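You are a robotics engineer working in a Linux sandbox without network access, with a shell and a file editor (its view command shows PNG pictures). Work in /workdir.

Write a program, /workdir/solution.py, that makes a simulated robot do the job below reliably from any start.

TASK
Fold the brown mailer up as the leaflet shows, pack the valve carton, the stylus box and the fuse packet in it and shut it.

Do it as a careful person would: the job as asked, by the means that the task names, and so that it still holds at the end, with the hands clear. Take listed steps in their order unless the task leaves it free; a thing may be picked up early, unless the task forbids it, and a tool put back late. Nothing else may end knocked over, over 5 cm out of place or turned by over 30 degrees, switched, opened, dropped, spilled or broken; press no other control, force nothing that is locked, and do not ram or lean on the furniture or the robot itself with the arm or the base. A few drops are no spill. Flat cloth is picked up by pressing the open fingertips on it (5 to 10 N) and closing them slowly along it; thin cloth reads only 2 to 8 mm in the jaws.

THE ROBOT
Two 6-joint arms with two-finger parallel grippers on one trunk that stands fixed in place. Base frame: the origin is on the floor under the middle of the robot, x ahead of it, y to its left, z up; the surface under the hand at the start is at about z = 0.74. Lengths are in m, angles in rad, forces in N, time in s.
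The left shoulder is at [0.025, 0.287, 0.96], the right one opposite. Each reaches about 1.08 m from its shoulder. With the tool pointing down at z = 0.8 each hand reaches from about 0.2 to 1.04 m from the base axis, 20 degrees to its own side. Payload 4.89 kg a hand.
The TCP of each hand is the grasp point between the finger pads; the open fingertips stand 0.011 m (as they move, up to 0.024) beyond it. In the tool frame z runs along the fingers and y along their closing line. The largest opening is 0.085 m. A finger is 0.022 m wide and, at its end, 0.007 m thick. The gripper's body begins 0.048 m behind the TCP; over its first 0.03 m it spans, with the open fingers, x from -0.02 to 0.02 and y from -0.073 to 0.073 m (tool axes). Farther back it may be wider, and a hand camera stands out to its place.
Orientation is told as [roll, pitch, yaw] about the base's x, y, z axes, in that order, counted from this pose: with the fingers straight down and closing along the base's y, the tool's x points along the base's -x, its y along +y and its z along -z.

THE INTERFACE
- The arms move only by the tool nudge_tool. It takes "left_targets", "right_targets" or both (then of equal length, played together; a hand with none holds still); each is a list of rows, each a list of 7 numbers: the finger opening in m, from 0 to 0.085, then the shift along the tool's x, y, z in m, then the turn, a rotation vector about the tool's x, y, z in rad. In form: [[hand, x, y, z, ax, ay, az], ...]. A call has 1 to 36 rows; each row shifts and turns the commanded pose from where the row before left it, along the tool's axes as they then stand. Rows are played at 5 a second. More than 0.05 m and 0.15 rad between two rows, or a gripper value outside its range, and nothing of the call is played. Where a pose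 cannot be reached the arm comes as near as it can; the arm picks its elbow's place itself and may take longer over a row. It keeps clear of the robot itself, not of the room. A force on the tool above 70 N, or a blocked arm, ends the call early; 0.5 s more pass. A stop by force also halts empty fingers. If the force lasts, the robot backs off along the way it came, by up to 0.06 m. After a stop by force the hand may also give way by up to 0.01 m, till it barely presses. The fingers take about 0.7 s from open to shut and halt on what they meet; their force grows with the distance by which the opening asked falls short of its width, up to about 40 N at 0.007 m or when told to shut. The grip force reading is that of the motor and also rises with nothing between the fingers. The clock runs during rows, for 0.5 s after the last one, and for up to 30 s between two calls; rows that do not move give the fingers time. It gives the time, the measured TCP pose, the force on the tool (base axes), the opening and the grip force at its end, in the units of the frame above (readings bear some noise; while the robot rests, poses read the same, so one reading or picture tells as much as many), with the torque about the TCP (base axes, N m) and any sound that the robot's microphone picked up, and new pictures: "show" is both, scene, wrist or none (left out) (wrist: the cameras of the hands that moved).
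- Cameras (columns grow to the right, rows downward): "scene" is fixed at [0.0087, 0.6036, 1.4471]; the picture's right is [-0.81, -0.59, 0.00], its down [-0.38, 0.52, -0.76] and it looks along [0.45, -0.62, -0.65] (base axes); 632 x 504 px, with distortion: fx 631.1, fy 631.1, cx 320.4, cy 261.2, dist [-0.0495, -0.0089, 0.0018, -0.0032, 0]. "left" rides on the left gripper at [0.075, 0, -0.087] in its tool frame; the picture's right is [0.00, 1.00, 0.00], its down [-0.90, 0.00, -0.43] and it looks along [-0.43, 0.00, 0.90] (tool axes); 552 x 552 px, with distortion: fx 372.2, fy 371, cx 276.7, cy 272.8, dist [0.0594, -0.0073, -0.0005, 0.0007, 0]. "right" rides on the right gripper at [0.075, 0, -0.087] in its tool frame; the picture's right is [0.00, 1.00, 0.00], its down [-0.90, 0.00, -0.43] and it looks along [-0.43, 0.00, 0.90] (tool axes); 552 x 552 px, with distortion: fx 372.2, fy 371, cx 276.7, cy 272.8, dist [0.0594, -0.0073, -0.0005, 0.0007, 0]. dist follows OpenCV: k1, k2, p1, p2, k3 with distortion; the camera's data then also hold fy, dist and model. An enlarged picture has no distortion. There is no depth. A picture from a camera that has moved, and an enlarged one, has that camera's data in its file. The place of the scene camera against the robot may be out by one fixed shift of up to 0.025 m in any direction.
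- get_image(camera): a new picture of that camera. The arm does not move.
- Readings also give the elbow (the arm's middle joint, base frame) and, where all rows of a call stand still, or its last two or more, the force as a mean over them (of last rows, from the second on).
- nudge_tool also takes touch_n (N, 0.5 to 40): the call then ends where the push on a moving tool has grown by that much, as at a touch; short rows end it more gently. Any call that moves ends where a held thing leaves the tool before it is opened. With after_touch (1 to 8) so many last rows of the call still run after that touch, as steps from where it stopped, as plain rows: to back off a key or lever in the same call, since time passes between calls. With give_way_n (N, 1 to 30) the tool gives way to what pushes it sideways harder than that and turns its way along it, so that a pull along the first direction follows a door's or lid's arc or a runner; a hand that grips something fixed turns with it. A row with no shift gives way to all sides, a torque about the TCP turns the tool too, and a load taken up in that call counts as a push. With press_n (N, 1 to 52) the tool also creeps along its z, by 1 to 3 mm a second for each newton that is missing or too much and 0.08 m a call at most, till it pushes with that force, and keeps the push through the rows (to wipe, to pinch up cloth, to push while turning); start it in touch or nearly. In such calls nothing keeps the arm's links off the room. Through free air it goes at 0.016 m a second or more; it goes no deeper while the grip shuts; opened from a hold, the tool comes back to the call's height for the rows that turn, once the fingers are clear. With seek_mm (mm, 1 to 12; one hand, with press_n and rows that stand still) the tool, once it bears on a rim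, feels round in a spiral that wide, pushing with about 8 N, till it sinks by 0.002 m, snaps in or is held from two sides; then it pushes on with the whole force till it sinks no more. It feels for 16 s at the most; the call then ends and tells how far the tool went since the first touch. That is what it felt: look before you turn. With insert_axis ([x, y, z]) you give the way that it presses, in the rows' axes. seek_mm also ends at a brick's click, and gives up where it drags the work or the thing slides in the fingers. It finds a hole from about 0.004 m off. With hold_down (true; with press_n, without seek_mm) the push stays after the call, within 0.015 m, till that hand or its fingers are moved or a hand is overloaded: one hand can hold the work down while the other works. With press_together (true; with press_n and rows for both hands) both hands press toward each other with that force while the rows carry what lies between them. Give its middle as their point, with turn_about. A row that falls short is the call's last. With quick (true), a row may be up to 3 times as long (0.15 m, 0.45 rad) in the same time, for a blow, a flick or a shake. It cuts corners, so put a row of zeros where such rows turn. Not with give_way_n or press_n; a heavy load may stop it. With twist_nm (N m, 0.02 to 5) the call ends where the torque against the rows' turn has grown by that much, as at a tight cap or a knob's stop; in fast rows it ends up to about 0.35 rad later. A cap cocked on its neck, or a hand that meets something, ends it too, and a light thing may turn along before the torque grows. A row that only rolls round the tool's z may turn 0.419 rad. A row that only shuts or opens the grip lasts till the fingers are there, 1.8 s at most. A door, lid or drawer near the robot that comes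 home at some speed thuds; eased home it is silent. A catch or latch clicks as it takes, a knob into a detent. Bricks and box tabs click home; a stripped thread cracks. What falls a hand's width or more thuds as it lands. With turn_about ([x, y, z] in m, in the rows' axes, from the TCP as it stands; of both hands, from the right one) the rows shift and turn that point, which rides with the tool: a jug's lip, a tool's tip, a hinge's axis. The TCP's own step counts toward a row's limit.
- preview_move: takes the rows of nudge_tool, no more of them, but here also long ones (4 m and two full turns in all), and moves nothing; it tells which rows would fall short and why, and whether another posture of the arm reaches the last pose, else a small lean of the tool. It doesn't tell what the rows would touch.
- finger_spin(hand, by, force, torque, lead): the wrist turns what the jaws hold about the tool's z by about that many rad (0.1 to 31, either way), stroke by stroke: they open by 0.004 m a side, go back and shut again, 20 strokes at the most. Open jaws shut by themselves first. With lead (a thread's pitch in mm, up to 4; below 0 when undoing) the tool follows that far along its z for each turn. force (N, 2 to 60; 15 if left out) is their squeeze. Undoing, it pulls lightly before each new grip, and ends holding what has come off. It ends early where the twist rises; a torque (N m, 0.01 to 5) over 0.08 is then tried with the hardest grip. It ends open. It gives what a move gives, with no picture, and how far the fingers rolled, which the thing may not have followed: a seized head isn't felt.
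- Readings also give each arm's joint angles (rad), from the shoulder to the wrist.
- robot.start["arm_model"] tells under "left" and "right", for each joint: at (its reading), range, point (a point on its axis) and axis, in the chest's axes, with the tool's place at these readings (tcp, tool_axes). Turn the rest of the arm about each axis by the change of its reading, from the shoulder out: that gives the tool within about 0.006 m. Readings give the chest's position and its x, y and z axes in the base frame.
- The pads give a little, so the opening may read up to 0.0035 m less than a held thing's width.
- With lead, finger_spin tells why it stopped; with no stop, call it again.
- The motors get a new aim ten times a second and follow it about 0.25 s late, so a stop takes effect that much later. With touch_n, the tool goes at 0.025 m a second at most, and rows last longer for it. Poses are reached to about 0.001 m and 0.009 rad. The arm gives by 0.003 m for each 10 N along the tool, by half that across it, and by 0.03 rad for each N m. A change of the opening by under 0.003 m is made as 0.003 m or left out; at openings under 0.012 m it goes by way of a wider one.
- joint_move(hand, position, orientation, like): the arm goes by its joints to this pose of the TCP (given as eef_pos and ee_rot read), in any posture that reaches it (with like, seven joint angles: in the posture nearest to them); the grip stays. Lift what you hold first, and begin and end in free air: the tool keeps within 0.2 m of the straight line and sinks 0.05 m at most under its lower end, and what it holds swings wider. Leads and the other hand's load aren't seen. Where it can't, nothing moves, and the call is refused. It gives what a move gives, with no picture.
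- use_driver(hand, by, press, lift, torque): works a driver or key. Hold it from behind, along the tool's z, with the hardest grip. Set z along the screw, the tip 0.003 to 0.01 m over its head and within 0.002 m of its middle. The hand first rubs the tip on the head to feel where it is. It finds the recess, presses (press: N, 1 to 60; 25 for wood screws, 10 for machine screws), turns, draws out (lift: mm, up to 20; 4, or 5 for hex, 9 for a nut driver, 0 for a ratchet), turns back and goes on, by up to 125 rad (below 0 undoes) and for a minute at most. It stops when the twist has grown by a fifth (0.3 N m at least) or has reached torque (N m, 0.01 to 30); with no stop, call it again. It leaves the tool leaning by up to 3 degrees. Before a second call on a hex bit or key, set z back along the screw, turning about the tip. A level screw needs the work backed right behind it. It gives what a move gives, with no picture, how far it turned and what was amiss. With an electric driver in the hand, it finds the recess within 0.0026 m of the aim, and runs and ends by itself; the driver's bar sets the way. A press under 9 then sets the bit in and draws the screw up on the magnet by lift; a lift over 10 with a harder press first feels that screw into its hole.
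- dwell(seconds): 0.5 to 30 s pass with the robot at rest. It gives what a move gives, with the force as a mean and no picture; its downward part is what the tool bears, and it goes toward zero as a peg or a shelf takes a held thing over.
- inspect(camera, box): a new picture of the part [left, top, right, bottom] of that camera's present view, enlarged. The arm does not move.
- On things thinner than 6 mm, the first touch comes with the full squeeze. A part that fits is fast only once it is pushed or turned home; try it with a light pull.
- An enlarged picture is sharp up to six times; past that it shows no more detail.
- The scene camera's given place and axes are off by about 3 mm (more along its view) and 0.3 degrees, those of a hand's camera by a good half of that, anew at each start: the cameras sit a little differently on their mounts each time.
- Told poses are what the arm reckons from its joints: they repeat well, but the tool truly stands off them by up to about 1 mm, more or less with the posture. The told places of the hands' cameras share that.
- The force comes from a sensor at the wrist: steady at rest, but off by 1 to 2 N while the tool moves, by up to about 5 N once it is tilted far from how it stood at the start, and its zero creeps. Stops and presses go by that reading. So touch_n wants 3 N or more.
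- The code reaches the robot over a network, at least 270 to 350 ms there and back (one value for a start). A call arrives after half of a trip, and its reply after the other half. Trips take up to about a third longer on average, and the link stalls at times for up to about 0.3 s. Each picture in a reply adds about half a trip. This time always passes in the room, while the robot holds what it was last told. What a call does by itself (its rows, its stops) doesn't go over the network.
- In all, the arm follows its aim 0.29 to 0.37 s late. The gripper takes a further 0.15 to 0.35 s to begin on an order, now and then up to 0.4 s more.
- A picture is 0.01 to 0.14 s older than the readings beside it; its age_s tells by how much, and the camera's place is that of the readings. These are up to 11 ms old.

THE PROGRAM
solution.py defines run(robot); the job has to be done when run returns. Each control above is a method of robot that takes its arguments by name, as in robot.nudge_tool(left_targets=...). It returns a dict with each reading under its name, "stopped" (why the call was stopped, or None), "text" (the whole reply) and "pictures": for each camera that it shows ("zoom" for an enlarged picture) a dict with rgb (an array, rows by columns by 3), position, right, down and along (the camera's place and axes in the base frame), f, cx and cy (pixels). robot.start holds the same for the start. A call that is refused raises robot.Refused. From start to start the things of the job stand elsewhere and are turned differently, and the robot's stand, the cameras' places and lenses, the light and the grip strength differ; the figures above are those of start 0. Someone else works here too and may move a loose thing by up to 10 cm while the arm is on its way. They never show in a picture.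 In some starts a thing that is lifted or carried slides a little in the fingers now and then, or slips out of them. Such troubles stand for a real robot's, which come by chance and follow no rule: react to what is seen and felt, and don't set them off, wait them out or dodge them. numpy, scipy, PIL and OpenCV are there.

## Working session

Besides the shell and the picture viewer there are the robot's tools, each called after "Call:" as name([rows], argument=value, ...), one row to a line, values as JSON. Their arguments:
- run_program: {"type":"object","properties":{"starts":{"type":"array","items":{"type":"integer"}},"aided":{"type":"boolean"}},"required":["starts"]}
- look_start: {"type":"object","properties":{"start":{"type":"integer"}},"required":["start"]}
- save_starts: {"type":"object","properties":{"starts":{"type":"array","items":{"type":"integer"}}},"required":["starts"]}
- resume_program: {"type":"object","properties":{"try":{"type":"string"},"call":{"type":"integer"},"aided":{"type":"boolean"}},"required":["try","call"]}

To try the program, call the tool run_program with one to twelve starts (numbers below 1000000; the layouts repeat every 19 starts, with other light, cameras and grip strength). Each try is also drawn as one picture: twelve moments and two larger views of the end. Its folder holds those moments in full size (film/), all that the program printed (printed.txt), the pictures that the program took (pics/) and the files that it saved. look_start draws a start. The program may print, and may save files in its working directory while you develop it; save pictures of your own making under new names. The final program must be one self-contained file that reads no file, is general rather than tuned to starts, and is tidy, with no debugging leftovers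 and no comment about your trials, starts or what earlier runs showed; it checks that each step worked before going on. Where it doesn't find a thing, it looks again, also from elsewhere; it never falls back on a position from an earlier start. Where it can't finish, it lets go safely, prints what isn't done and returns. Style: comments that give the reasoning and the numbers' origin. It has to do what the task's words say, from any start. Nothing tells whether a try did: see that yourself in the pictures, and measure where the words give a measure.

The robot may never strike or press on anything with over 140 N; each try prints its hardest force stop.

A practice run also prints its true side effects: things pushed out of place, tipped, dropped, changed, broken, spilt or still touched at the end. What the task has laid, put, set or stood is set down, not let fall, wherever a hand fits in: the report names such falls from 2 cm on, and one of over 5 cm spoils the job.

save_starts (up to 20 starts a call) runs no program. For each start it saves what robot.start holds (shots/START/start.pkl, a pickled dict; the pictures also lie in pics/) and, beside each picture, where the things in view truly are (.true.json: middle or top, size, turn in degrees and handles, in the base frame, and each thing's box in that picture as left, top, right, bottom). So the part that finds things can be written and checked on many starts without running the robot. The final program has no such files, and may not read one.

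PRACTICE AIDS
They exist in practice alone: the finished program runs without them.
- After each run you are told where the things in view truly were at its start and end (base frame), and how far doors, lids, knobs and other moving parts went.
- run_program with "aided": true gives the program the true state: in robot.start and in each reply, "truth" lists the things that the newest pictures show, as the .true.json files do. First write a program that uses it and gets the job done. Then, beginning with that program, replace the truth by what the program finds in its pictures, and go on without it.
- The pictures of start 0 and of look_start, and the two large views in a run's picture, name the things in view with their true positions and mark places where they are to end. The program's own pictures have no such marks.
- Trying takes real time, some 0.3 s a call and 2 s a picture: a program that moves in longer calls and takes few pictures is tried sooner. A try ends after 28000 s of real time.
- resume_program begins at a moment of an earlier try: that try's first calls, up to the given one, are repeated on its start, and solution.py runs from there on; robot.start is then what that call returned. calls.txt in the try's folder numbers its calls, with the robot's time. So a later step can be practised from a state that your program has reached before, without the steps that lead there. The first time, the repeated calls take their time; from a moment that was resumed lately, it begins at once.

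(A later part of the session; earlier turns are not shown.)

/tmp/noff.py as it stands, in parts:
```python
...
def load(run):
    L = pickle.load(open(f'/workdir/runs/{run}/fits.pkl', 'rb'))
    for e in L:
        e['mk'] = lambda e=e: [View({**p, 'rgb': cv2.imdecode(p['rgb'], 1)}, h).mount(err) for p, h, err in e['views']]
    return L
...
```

```bash
cd /workdir; wc solution.py; sed -n 1,200p solution.py
```

```text
 1614 11532 78790 solution.py
"""Folds the brown mailer, packs the valve carton, the stylus box and the fuse packet in it, and shuts it.

The order is the leaflet's: back and front wall up, the four ears in, both sides rolled over the ears till their
tabs click, the contents, the tuck flap and the lid's wings, and last the lid. One hand holds the mailer down while
the other folds.

Folded card springs back. A crease yields from about 15 degrees on and keeps some 0.6 of what it is bent beyond
that, a little more the longer it is held. So a panel that has to stand square by itself is bent to 150 or more.

The mailer is found by fitting a model of its hinged panels to the edges in the hand cameras' pictures. That gives
its place and the angle of every crease, and each fold is checked in that way before the next one begins.

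Lengths are in mm and angles in degrees; they are converted where they meet the robot's interface.
"""
import re

import cv2
import numpy as np
from scipy.optimize import least_squares
from scipy.spatial.transform import Rotation as Rot

EX, EY, EZ = np.eye(3)
R0 = np.diag([-1.0, 1.0, -1.0])  # the tool's axes at roll = pitch = yaw = 0
HANDS = ('left', 'right')
TABLE = 740.0  # the table's nominal height; moves that end on it feel for the rest
T = 2.7  # the card's thickness


class Failed(Exception):
    """A step that cannot be finished; the text says which."""


class Stuck(Exception):
    """A move that met something unexpected, or missed what it should have met."""


# ---------------------------------------------------------------- poses and frames

def rot(axis, deg):
    return Rot.from_rotvec(np.radians(deg) * np.asarray(axis, float)).as_matrix()


def cs(deg):
    return np.cos(np.radians(deg)), np.sin(np.radians(deg))


def wrap(deg, period=360):
    return (deg + period / 2) % period - period / 2


def unit(v):
    return v / np.maximum(np.linalg.norm(v, axis=-1, keepdims=True), 1e-9)


def dot(a, b):
    return (a * b).sum(-1)


def reach(w):
    """How far the fingertips stand beyond the TCP at opening w: 11 when open, 24 when shut.

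    Each finger swings on a link of 57.5, which at full opening spans 37 sideways and 44 along the tool.
    """
    y = 37 - (85 - w) / 2
    return 11 + np.sqrt(57.5 ** 2 - y * y) - 44


def attitude(twist, lean):
    """The axes of a hand that points down, turned about the vertical and then leant toward +x and +y."""
    return Rot.from_rotvec([-lean[1], lean[0], 0], degrees=True).as_matrix() @ rot(EZ, twist) @ R0


def twist_lean(R):
    """The inverse of attitude."""
    up = -R[:, 2]
    lean = unit(up[:2]) * np.degrees(np.arctan2(np.hypot(*up[:2]), up[2]))
    spin = Rot.from_rotvec([lean[1], -lean[0], 0], degrees=True).as_matrix() @ R @ R0
    return np.degrees(np.arctan2(spin[1, 0], spin[0, 0])), lean


class Pose:
    """A hand's TCP and axes in the base frame, and its opening."""

    def __init__(self, p, R, w):
        self.p, self.R, self.w = np.asarray(p, float), R, w

    def moved(self, d=0, w=None):
        return Pose(self.p + d, self.R, self.w if w is None else w)

    @property
    def tips(self):
        return self.p + self.R[:, 2] * reach(self.w)


class Frame:
    """A frame on the table. At yaw -90 its Y points away from the robot and its X to the robot's right.

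    With k = -1 its X is mirrored, so that one description of a move serves both hands:
    the near hand is the one on the +X side, the far hand the other.
    """

    def __init__(self, x, y, yaw, k=1):
        self.o, self.yaw, self.k = np.array([x, y, TABLE], float), yaw, k
        self.M = rot(EZ, yaw) @ np.diag([k, 1.0, 1.0])
        self.near, self.far = ('right', 'left')[::k]

    def side(self, k):
        return Frame(*self.o[:2], self.yaw, k)

    def pt(self, p):
        return self.o + np.asarray(p, float) @ self.M.T

    def inv(self, P):
        return (np.asarray(P) - self.o) @ self.M

    def tool(self, p, cam=-90, lean=(0, 0), w=0.0, at=(0, 0, 0)):
        """The pose that puts the middle of the fingertips, shifted by `at` in the tool's axes, on p.

        cam is the bearing in which the hand's camera stands out; lean tilts the hand's body toward +X and +Y.
        """
        R = attitude(cam + 180, lean)
        tcp = np.asarray(p, float) - R @ (np.asarray(at, float) + [0, 0, reach(w)])
        return Pose(self.pt(tcp), self.M @ R @ np.diag([1.0, self.k, 1.0]), w)

    def gaze(self, p, cam=-90, lean=(0, 0), away=320):
        """The pose that shows p, that far beyond the fingertips, in the part of the picture above the fingers."""
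        return self.tool(p, cam, lean, 85, at=(-23, 0, away))


# ---------------------------------------------------------------- the mailer

def mirrored(outline, kx, ky=1):
    return [(kx * x, ky * y) for x, y in outline]


def whole(half):
    return half + mirrored(half, -1)[::-1]


# The die-cut blank, measured lying flat, from the middle of its floor with Y toward the lid.
# Each panel: its parent, a point on the crease between them, the axis about which it folds inward, its outline.
EAR = [(85, 55), (127.3, 55), (131.3, 59.3), (131.3, 92.3), (106, 106), (85, 107.5)]
WING = [(77, 112), (85, 112.7), (93, 116), (101, 121.5), (110, 131), (118, 141), (126, 153.5), (126, 185), (77, 203.3)]
FLAP = [(73, 209.2), (73, 240), (71.3, 248.4), (66.5, 255.5), (59.4, 260.3), (51, 262)]
PANELS = {
    'floor': (None, None, None, whole([(88.2, -51.5), (88.2, 51.5)])),
    'front wall': ('floor', (0, -51.5), -EX, whole([(85, -109.7), (85, -51.5)])),
    'back wall': ('floor', (0, 51.5), EX, whole([(85, 51.5), (85, 109.7)])),
    'lid': ('back wall', (0, 109.7), EX, whole([(77, 109.7), (77, 209.2)])),
    'tuck flap': ('lid', (0, 209.2), EX, whole(FLAP)),
}
PANELS.update({
    f'{side} {name}': (parent, (k * x, 0), -k * EY, mirrored(outline, k))
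    for side, k in (('left', -1), ('right', 1))
    for name, parent, x, outline in (
        ('front ear', 'front wall', 85, mirrored(EAR, 1, -1)),
        ('back ear', 'back wall', 85, EAR),
        ('outer wall', 'floor', 88.2, [(88.2, -53.5), (146.4, -53.5), (146.4, 53.5), (88.2, 53.5)]),
        ('wall top', side + ' outer wall', 146.4, [(146.4, -49.8), (153.2, -49.5), (153.2, 49.5), (146.4, 49.8)]),
        ('inner wall', side + ' wall top', 153.2, [(153.2, -49.5), (209, -46.4), (209, 46.4), (153.2, 49.5)]),
        ('lid wing', 'lid', 77, WING))
})
CREASES = list(PANELS)[1:]  # a crease goes by the name of the panel that it carries


def carries(crease, panel):
    """Whether folding this crease moves that panel."""
    return panel is not None and (panel == crease or carries(crease, PANELS[panel][0]))


def placed(angles):
    """Each panel's turn and shift, from the flat blank to the mailer with its creases at these angles."""
    out = {'floor': (np.eye(3), EZ * T / 2)}
    for name in CREASES:
        parent, point, axis, _ = PANELS[name]
        (Rp, tp), R, p = out[parent], rot(axis, angles.get(name, 0.0)), np.array([*point, 0.0])
        out[name] = (Rp @ R, tp + Rp @ (p - R @ p))
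    return out


def on(angles, name, x, y, z=0.0):
    """Where this point of the flat blank comes to lie; z = -T / 2 is on the panel's outside."""
    R, t = placed(angles)[name]
    return R @ np.array([x, y, z], float) + t


def facing(angles, name):
    """The normal of the panel's outside."""
    return -placed(angles)[name][0][:, 2]


class Shape:
    """Where the mailer lies and how far each crease is folded."""

    def __init__(self, F, angles):
        self.F, self.angles = F, {name: angles.get(name, 0.0) for name in CREASES}

    def __getitem__(self, name):
        return self.angles[name]
```

```bash
cd /workdir; sed -n 1330,1614p solution.py
```

```text
        """An item that has fallen beside the mailer leaves the hand no room: the mailer is slid 180 off it."""
        F = self.shape.F
        span = spot_near(self.views[-1], name, F, (190, 130))
        if span is not None:
            x, y = span.mean(0)
            self.items[name] = Item(*F.pt([x, y, 0])[:2], 0, SIZES[name])
            self.shift(h, np.sign(x) * min(abs(x) - 180, -20))

    # ---- moving and holding the mailer

    def shift(self, h, x):
        F = self.shape.F
        self.rest('left' if h == 'right' else 'right')
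        shove(self.g, h, F, x)
        self.shape.F = Frame(*F.pt([x, 0, 0])[:2], F.yaw)
        self.look(1 if h == 'right' else -1)

    def stroke(self, turn):
        """The part of this turn that one drag can do, and the corners that the hands take for it.

        The line between the hands has to stay within 66 degrees of across for the arms to pass each other. A pair
        of corners with one beyond the table's edge is taken only where no other pair will do. Of two that do as
        well, that one is taken in which the fingers push squarely on the side panels' edges.
        """
        F, strokes = self.shape.F, []
        for x, y in ((-1, 1), (1, -1), (1, 1), (-1, -1)):
            askew = wrap(F.yaw + np.degrees(np.arctan2(67 * y, 141 * x)) - 90)
            on_table = all(F.pt([k * 148 * x, k * 74 * y, 0])[0] > self.edge + 10 for k in SIDE)
            if abs(askew) < (75 if on_table else 34):
                part = np.clip(turn, -66 - askew, 66 - askew) if abs(turn) > 30 else turn
                strokes.append((part, {'left': (x, y), 'right': (-x, -y)}))
        turn, corners = max(strokes, key=lambda s: abs(s[0]) - 0.1 * s[0] * np.prod(s[1]['left']))
        if self.shape['back wall'] > 20:  # the back corners have gone up with the wall
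            corners = {'left': (-1, -1), 'right': (1, -1)}
        return turn, corners

    def slide(self, hub):
        """Slides the mailer till its hub is there and its lid points away from the robot, as the moves need it."""
        for _ in range(2 * TRIES):
            F = self.shape.F
            here, turn = F.pt([*HUB, 0])[:2], wrap(-90 - F.yaw)
            if abs(turn) < 4 and np.linalg.norm(here - hub) < 12:
                return
            turn, corners = self.stroke(turn)
            # The sideways leg is done where it is farthest from the leaflet, and the turn at the end.
            # The hands go 7 a row; a degree takes them 2.6.
            bend = (hub[0], here[1]) if hub[0] < here[0] else (here[0], hub[1])
            way = np.array([(*here, F.yaw), (*bend, F.yaw), (*hub, F.yaw), (*hub, F.yaw + turn)])
            way = np.vstack([np.linspace(a, b, 2 + int(np.linalg.norm((b - a) * [1, 1, 2.6]) / 7))
                             for a, b in zip(way, way[1:])])
            frames = [Frame(*(p[:2] - rot(EZ, p[2])[:2, :2] @ HUB), p[2]) for p in way]
            try:
                drag(self.g, frames, corners)
                self.shape.F = frames[-1]
            except Stuck:
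                for h in HANDS:
                    self.g.let_go(h)
            self.rest('left')
            self.look(1)
        raise Failed('the mailer cannot be slid into place')

    def free_holder(self):
        if self.holder:
            self.g.let_go(self.holder)
            self.g.go(self.holder, self.g.raised(self.g.cmd[self.holder], 130))
            self.holder = None

    def hold(self, k, place):
        """The far hand holds the mailer down, and the near one has seen that it is still where it was.

        36 N give the friction to stand the 16 N of the hardest sideways push, and keep well below the 70 N stop.
        """
        g, S, clear = self.g, self.shape.F.side(k), 25 if place == 'rim' else 68
        in_place = np.linalg.norm(g.pose(S.far).p - holding(S, place, 0).p) < 12
        if self.holder == S.far and in_place and g.force(S.far)[2] > 20:
            return
        self.free_holder()
        for _ in range(TRIES):
            if S.inv(g.cmd[S.far].p)[0] > -100:  # it would be in the view
                self.rest(S.far)
            S = self.look(k)
            self.holder = S.far
            try:
                g.over(S.far, holding(S, place, clear + 10), 110)
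                S = self.look(k)
                land(g, S.far, lambda z: holding(S, place, z), 0, clear)
                g.hold_down(S.far, 36)
                if np.linalg.norm(self.look(k).o - S.o) < 6:
                    return
            except Stuck:
                pass
            self.free_holder()
        raise Failed('the mailer cannot be held down')

    # ---- folding

    def step(self, k, place, failure, move, guesses, done):
        """Repeats move(S, attempt) with the hand on side k, till a look shows a shape that counts as done."""
        for attempt in range(TRIES):
            self.hold(k, place)
            S = self.shape.F.side(k)
            try:
                move(S, attempt)
            except Stuck:
                self.g.back_out(S.near)
            self.look(k, guesses, done)
            if done(self.shape):
                return
        raise Failed(failure)

    def fold(self, k, place, crease, move, angles, least):
        """A step that is done once the crease stays folded by more than least; angles span its possible outcomes."""
        self.step(k, place, f'the {crease} does not stay folded past {least} degrees', move,
                  sweep(crease, *angles), lambda shape: shape[crease] > least)

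    def roll_in(self, k):
        """Rolls a side over its ears and locks it.

        A locked side stands 61 high under the press; one that rides on its tabs stands higher, and one that has
        missed the ears gives way. The tabs' click proves the lock. Without it, the height has to be exact and the
        picture has to show the wall standing.
        """
        g, heights, clicks = self.g, [np.inf], self.g.clicks
        outer, *_ = wall = [f'{SIDE[k]} {part}' for part in ('outer wall', 'wall top', 'inner wall')]
        self.fold(k, 'floor', outer, lambda S, n: lift_side(g, S), (0, 48), 30)

        def roll(S, _):
            roll_side(g, S)
            for again in range(TRIES):
                pinch_side(g, S, again)
                heights.append(seat(g, S, 22 + 5 * again))
                if g.clicks > clicks or not 57 < heights[-1] < 70:
                    break

        def locked(shape):
            return 57 < heights[-1] < 64 if g.clicks > clicks else 57 < heights[-1] < 61.5 and shape[outer] > 65
        # The side is locked, or it has sprung back from some point of the roll.
        outcomes = ((90, 93, 86), (40, 0, 0), (45, 50, 50), (45, 20, 70), (60, 60, 70))
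        self.step(k, 'floor', f'the {SIDE[k]} side is not locked', roll, [dict(zip(wall, a)) for a in outcomes], locked)
        fixed = dict.fromkeys(wall + [f'{SIDE[k]} back ear', f'{SIDE[k]} front ear'], 90)
        self.shape.angles.update(fixed)
        self.slack = {name: slack for name, slack in self.slack.items() if name not in fixed}

    def flush(self):
        """Whether the mailer stays shut with the hands off.

        From above, no card may stand out of the shut box's outline (a flap that has missed is thousands of mm2).
        From low at the side, no step of light may show where a lid 4 or more degrees ajar would have its edge.
        """
        self.free_holder()
        self.rest('right')
        S = self.shape.F.side(-1)
        high, = self.snap({S.near: S.gaze((0, 0, 40), -90, (22, 0), 260)})
        low, = self.snap({S.near: S.gaze((0, 0, 40), 0, (50, 0), 260)})
        box = refine([high, low], Shape(self.shape.F, dict.fromkeys(CREASES, 90)), {})
        return (box.quality > 1.7 and standing_out(high, box) < 200
                and max(lid_step(low, box.F.side(-1), lid) for lid in range(60, 87)) < 0.25)

    # ---- the stages

    def prepare(self):
        """Finds everything, clears the items out of the way and slides the blank to where it is folded."""
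        views = self.survey(SIZES)
        free, leaflet = map_room(views, self.shape, self.items.values())
        self.edge = GRID[np.argmax((free[:, np.abs(GRID[0, :, 1]) < 200] > 0).mean(1) > 0.5), 0, 0]
        self.wall = GRID[0, np.argmax((free[np.abs(GRID[:, 0, 0] - 600) < 150] > 0).mean(0) > 0.3), 1]
        # The hub goes as far out as the leaflet allows, up to 540, since the arms are cramped nearer than 370.
        # The front wall's edge is 150 before it and needs 35 of table for the fingers. To its right there has to
        # be room for parking.
        least, y = max(370, self.edge + 185), max(0, self.wall + 390 + WRIST)
        room = [x for x in np.arange(least, max(540, least + 15) + 1, 5)
                if np.all(np.hypot(leaflet[:, 0] - x, leaflet[:, 1] - y) > 250)]
        self.hub = np.array([max(room, default=least), y])
        for k in SIDE:
            self.calibrate(k)
        beyond = max(self.hub[0], self.shape.F.pt([*HUB, 0])[0]) + 285  # the blank's sweep and half an item
        for name, item in sorted(self.items.items(), key=lambda i: -abs(i[1].at[1])):
            if abs(item.at[1] - y) < 375 and item.at[0] < beyond:
                self.park(name, free)
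        self.rest('left')
        self.look(1)
        self.slide(self.hub)

    def raise_back(self):
        """Each move leaves the wall high enough for the next; the last holds it for a minute, to set near square."""
        g = self.g
        self.fold(1, 'flat floor', 'back wall', lambda S, n: lift_lid(g, S, self.shape), (0, 48, 8), 22)
        self.fold(1, 'side panel', 'back wall', lambda S, n: swing_lid(g, S, self.shape), (30, 94, 8), 60)
        self.fold(1, 'side panel', 'back wall', lambda S, n: bend_back(g, S, self.shape, 157 + 2 * n, 60),
                  (66, 98, 8), 84)

    def move_out(self):
        """With its lid up the mailer fits farther out, which the wrists need to reach the front ears."""
        self.free_holder()
        if self.shape.F.o[0] < 450:
            self.slide(np.array([505, self.hub[1]]))

    def raise_front(self):
        g = self.g
        self.fold(1, 'front of floor', 'front wall', lambda S, n: prise_front(g, S, self.shape), (0, 48), 19)
        self.fold(1, 'side panel', 'front wall', lambda S, n: bend_front(g, S, self.shape, 152 + 2 * n, 60, -45),
                  (24, 108), 83)

    def ears(self):
        """An ear that stands at 72 degrees or more is pushed square by the side as it comes up."""
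        for k in SIDE:
            for end in ('back', 'front'):
                self.fold(k, 'floor', f'{SIDE[k]} {end} ear',
                          lambda S, n: fold_ear(self.g, S, end, self.shape, 2 + 10 * n), (-15, 120, 15), 72)

    def sides(self):
        """Folding the ears has pulled the walls open a little; below 82 degrees the ears would stand in the way."""
        g = self.g
        self.fold(-1, 'floor', 'back wall', lambda S, n: bend_back(g, S, self.shape, 96 + 3 * n, 10 * n),
                  (74, 90, 8), 82)
        self.fold(-1, 'floor', 'front wall', lambda S, n: bend_front(g, S, self.shape, 96 + 3 * n, 10 * n, 53),
                  (74, 90, 8), 82)
        for k in (-1, 1):
            self.roll_in(k)
        self.free_holder()
        self.rest('right')
        self.look(-1)

    def fill(self):
        """The knuckles fit between the side walls only near the middle, so two items are pushed aside from there."""
        for name, x, push in (('valve carton', -27, -1), ('stylus box', 22, 1), ('fuse packet', -6, 0)):
            self.pack(name, x, push)
        if self.shape.F.o[1] < self.hub[1] - 30:  # it was slid toward the room's wall, which the right arm would meet
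            self.shift('left', self.shape.F.o[1] - self.hub[1])

    def shut(self):
        """The wings have to stand about square to go down inside the side walls."""
        g = self.g
        self.fold(1, 'rim', 'tuck flap', lambda S, n: fold_flap(g, S, self.shape), (0, 84), 42)
        for k in SIDE:
            self.fold(k, 'rim', SIDE[k] + ' lid wing', lambda S, n: fold_wing(g, S, 4 * n), (-15, 120, 15), 86)
        for _ in range(TRIES):
            self.hold(-1, 'rim')
            S, lid = self.shape.F.side(-1), self.shape['lid']
            try:
                if lid < 62:
                    tuck_flap(g, S, self.shape)
                else:  # the flap is in, and the lid only needs a longer press
                    g.go(S.near, S.tool([22, -45, 170], 0, w=50))
                    press_lid(g, S, min(lid, 80) - 4, 40)
            except Stuck:
                g.back_out(S.near)
            if self.flush():
                return
            outcomes = ((0, 55), (20, 60), (35, 62), (50, 62), (66, 100), (78, 96))
            self.look(-1, [{'lid': a, 'tuck flap': b} for a, b in outcomes])
        raise Failed('the lid does not stay shut')

    def clear(self):
        """Takes both hands off the work, the one that presses on it first."""
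        for h in sorted(HANDS, key=lambda h: h != self.holder):
            try:
                if h == self.holder:
                    self.free_holder()
                self.rest(h)
            except Stuck:
                self.g.let_go(h)


STAGES = {Job.prepare: 'laying the blank out',
          Job.raise_back: 'raising the back wall',
          Job.move_out: 'making room in front of the mailer',
          Job.raise_front: 'raising the front wall',
          Job.ears: 'folding the ears in',
          Job.sides: 'rolling the sides over the ears',
          Job.fill: 'packing the three items',
          Job.shut: 'shutting the lid'}


def run(robot):
    job, to_do = Job(robot), dict(STAGES)
    try:
        for stage in STAGES:
            stage(job)
            del to_do[stage]
        print('The mailer is folded, packed and shut.')
    except (Failed, Stuck, robot.Refused) as why:
        print(f'Stopped: {why}. Not done: {", ".join(to_do.values())}.')
    finally:
        job.clear()
```

```bash
cd /workdir; for s in 1001 1002; do ls runs/064_start$s/pics/*.png | tail -12 | xargs -n1 basename | tr '\n' ' '; echo; ls runs/064_start$s/film; cat runs/064_start$s/printed.txt; tail -5 runs/064_start$s/calls.txt | cut -c1-200; done
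```

```text
351_right.png 352_right.png 354_right.png 358_right.png 366_right.png 370_right.png 373_left.png 375_left.png 380_left.png 384_left.png 396_left.png 397_left.png 
00_0s.png
01_44s.png
02_82s.png
03_126s.png
04_179s.png
05_266s.png
06_362s.png
07_539s.png
08_738s.png
09_913s.png
10_1071s.png
11_1220s.png
The mailer is folded, packed and shut.
340 1203.3 s nudge_tool
341 1209.4 s nudge_tool
342 1213.7 s nudge_tool
343 1217.9 s nudge_tool
344 1219.3 s nudge_tool
430_right.png 431_right.png 434_right.png 438_right.png 445_right.png 449_right.png 452_left.png 455_left.png 459_left.png 463_left.png 475_left.png 476_left.png 
00_0s.png
01_42s.png
02_94s.png
03_134s.png
04_194s.png
05_311s.png
06_456s.png
07_745s.png
08_875s.png
09_1028s.png
10_1267s.png
11_1427s.png
The mailer is folded, packed and shut.
414 1412.0 s nudge_tool
415 1417.1 s nudge_tool
416 1421.2 s nudge_tool
417 1425.6 s nudge_tool
418 1426.9 s nudge_tool
```

```bash
cd /workdir; cat > /tmp/tile.py <<'E'
import glob,json,sys,cv2,numpy as np
rows=[]
for d in sys.argv[2:]:
    fs=sorted(glob.glob(d+'/pics/*.png'))
    # highest camera among the pictures that look (almost) straight down at the open box, before the lid work
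    info=[(f,json.load(open(f[:-4]+'.json'))) for f in fs[-30:]]
    if len(sys.argv)==3:
        for f,j in info: print(f[-13:],np.round(j['position'],3),np.round(j['along'],2))
E
python /tmp/tile.py x runs/064_start1001
```

```text
268_right.png [ 0.412 -0.189  1.177] [ 0.43  0.34 -0.84]
287_right.png [ 0.414 -0.19   1.176] [ 0.43  0.34 -0.84]
/292_left.png [0.413 0.184 1.178] [ 0.43 -0.34 -0.83]
/295_left.png [0.516 0.39  1.008] [ 0.43 -0.   -0.9 ]
/296_left.png [0.515 0.391 0.88 ] [ 0.57 -0.01 -0.82]
/305_left.png [0.409 0.186 1.18 ] [ 0.43 -0.34 -0.83]
/307_left.png [ 4.920e-01 -1.000e-03  1.168e+00] [ 0.22 -0.   -0.98]
/313_left.png [0.408 0.186 1.18 ] [ 0.44 -0.34 -0.83]
/314_left.png [ 4.910e-01 -1.000e-03  1.167e+00] [ 0.22 -0.   -0.98]
317_right.png [ 0.614 -0.392  1.006] [ 0.43 -0.   -0.9 ]
318_right.png [ 0.612 -0.394  0.871] [ 0.57  0.   -0.82]
328_right.png [ 0.413 -0.188  1.177] [ 0.43  0.34 -0.84]
329_right.png [ 4.980e-01 -1.000e-03  1.164e+00] [ 0.22 -0.   -0.98]
335_right.png [ 0.415 -0.189  1.177] [ 0.43  0.34 -0.84]
336_right.png [ 0.498 -0.002  1.164] [ 0.22 -0.01 -0.98]
339_right.png [ 0.423 -0.391  1.008] [ 0.43 -0.   -0.9 ]
340_right.png [ 0.424 -0.393  0.871] [ 0.57  0.   -0.82]
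350_right.png [ 0.415 -0.188  1.179] [ 0.43  0.34 -0.84]
351_right.png [ 0.498 -0.002  1.166] [ 0.22 -0.   -0.98]
352_right.png [ 0.416 -0.188  1.179] [ 0.43  0.34 -0.84]
354_right.png [ 0.416 -0.188  1.179] [ 0.43  0.34 -0.84]
358_right.png [ 0.415 -0.189  1.179] [ 0.43  0.34 -0.84]
366_right.png [ 0.414 -0.189  1.178] [ 0.43  0.34 -0.84]
370_right.png [ 0.416 -0.19   1.179] [ 0.43  0.34 -0.84]
/373_left.png [0.413 0.186 1.178] [ 0.44 -0.34 -0.83]
/375_left.png [0.411 0.186 1.178] [ 0.44 -0.34 -0.83]
/380_left.png [0.41  0.186 1.178] [ 0.44 -0.34 -0.83]
/384_left.png [0.411 0.186 1.178] [ 0.44 -0.34 -0.83]
/396_left.png [0.404 0.134 1.112] [ 0.43 -0.34 -0.84]
/397_left.png [0.501 0.338 0.935] [ 0.   -0.97 -0.25]
```

View /workdir/runs/064_start1002/film.png

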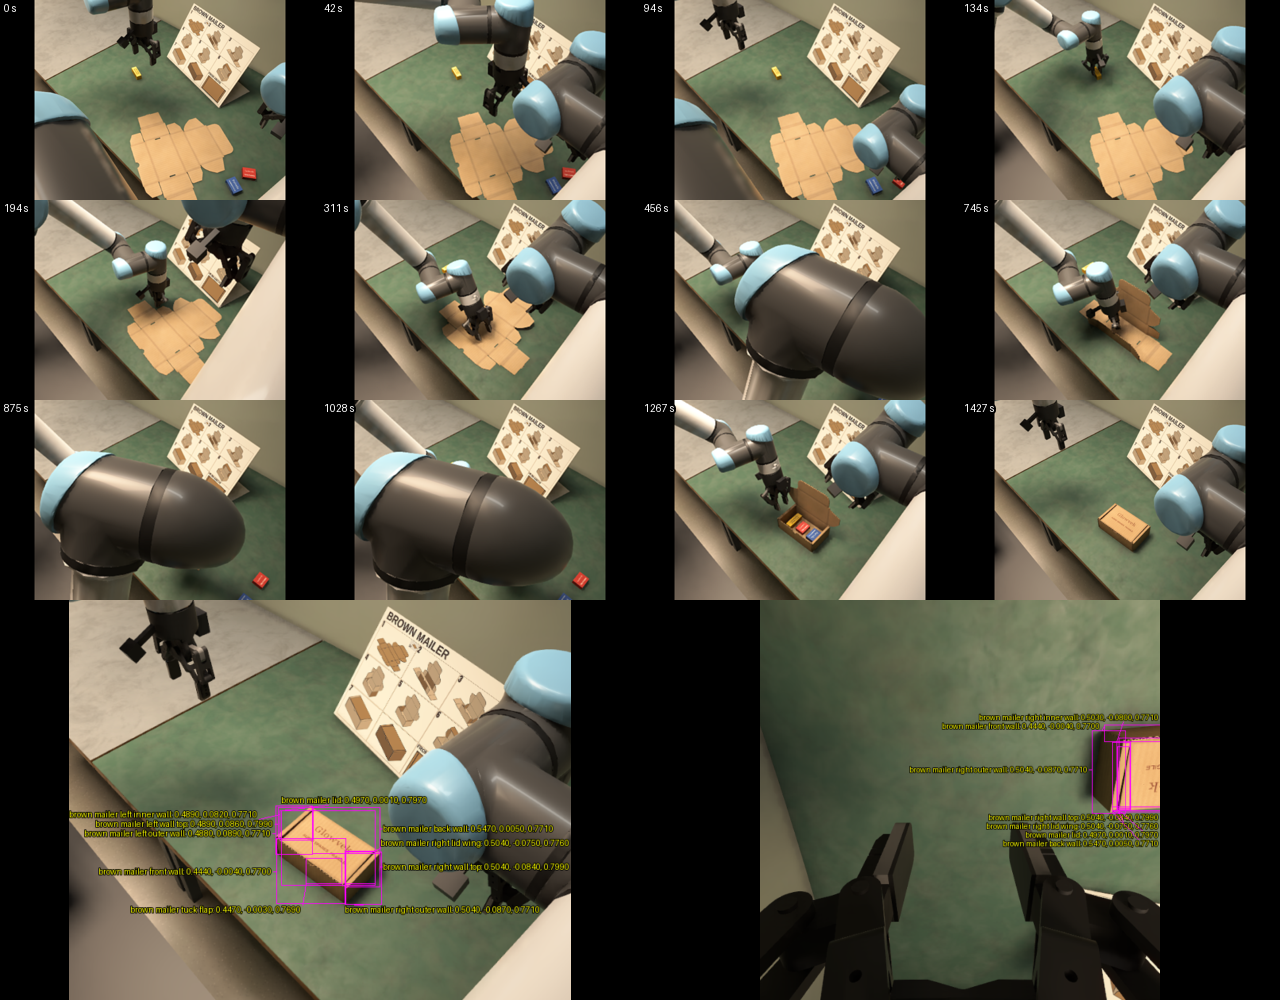

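```bash
cd /workdir; cat > /tmp/tile.py <<'E'
import glob,json,sys,cv2,numpy as np
tiles=[]
for d in sys.argv[2:]:
    fs=sorted(glob.glob(d+'/pics/*.png'))
    info=[(f,json.load(open(f[:-4]+'.json'))) for f in fs]
    top=[f for f,j in info if j['along'][2]<-0.965 and j['position'][2]>1.12][-1]
    a=cv2.imread(top)[40:300,130:420].copy()
    cv2.putText(a,d[-4:]+' '+top.split('/')[-1][:3],(4,16),0,.5,(255,255,255),1)
    b=cv2.imread(fs[-2])[30:290,130:420].copy()
    tiles.append(np.vstack([a,b]))
while len(tiles)%5: tiles.append(np.zeros_like(tiles[0]))
cv2.imwrite(sys.argv[1],np.vstack([np.hstack(tiles[i:i+5]) for i in range(0,len(tiles),5)]))
E
python /tmp/tile.py /tmp/contents.png runs/064_start10*
```

```text
(no output)
```

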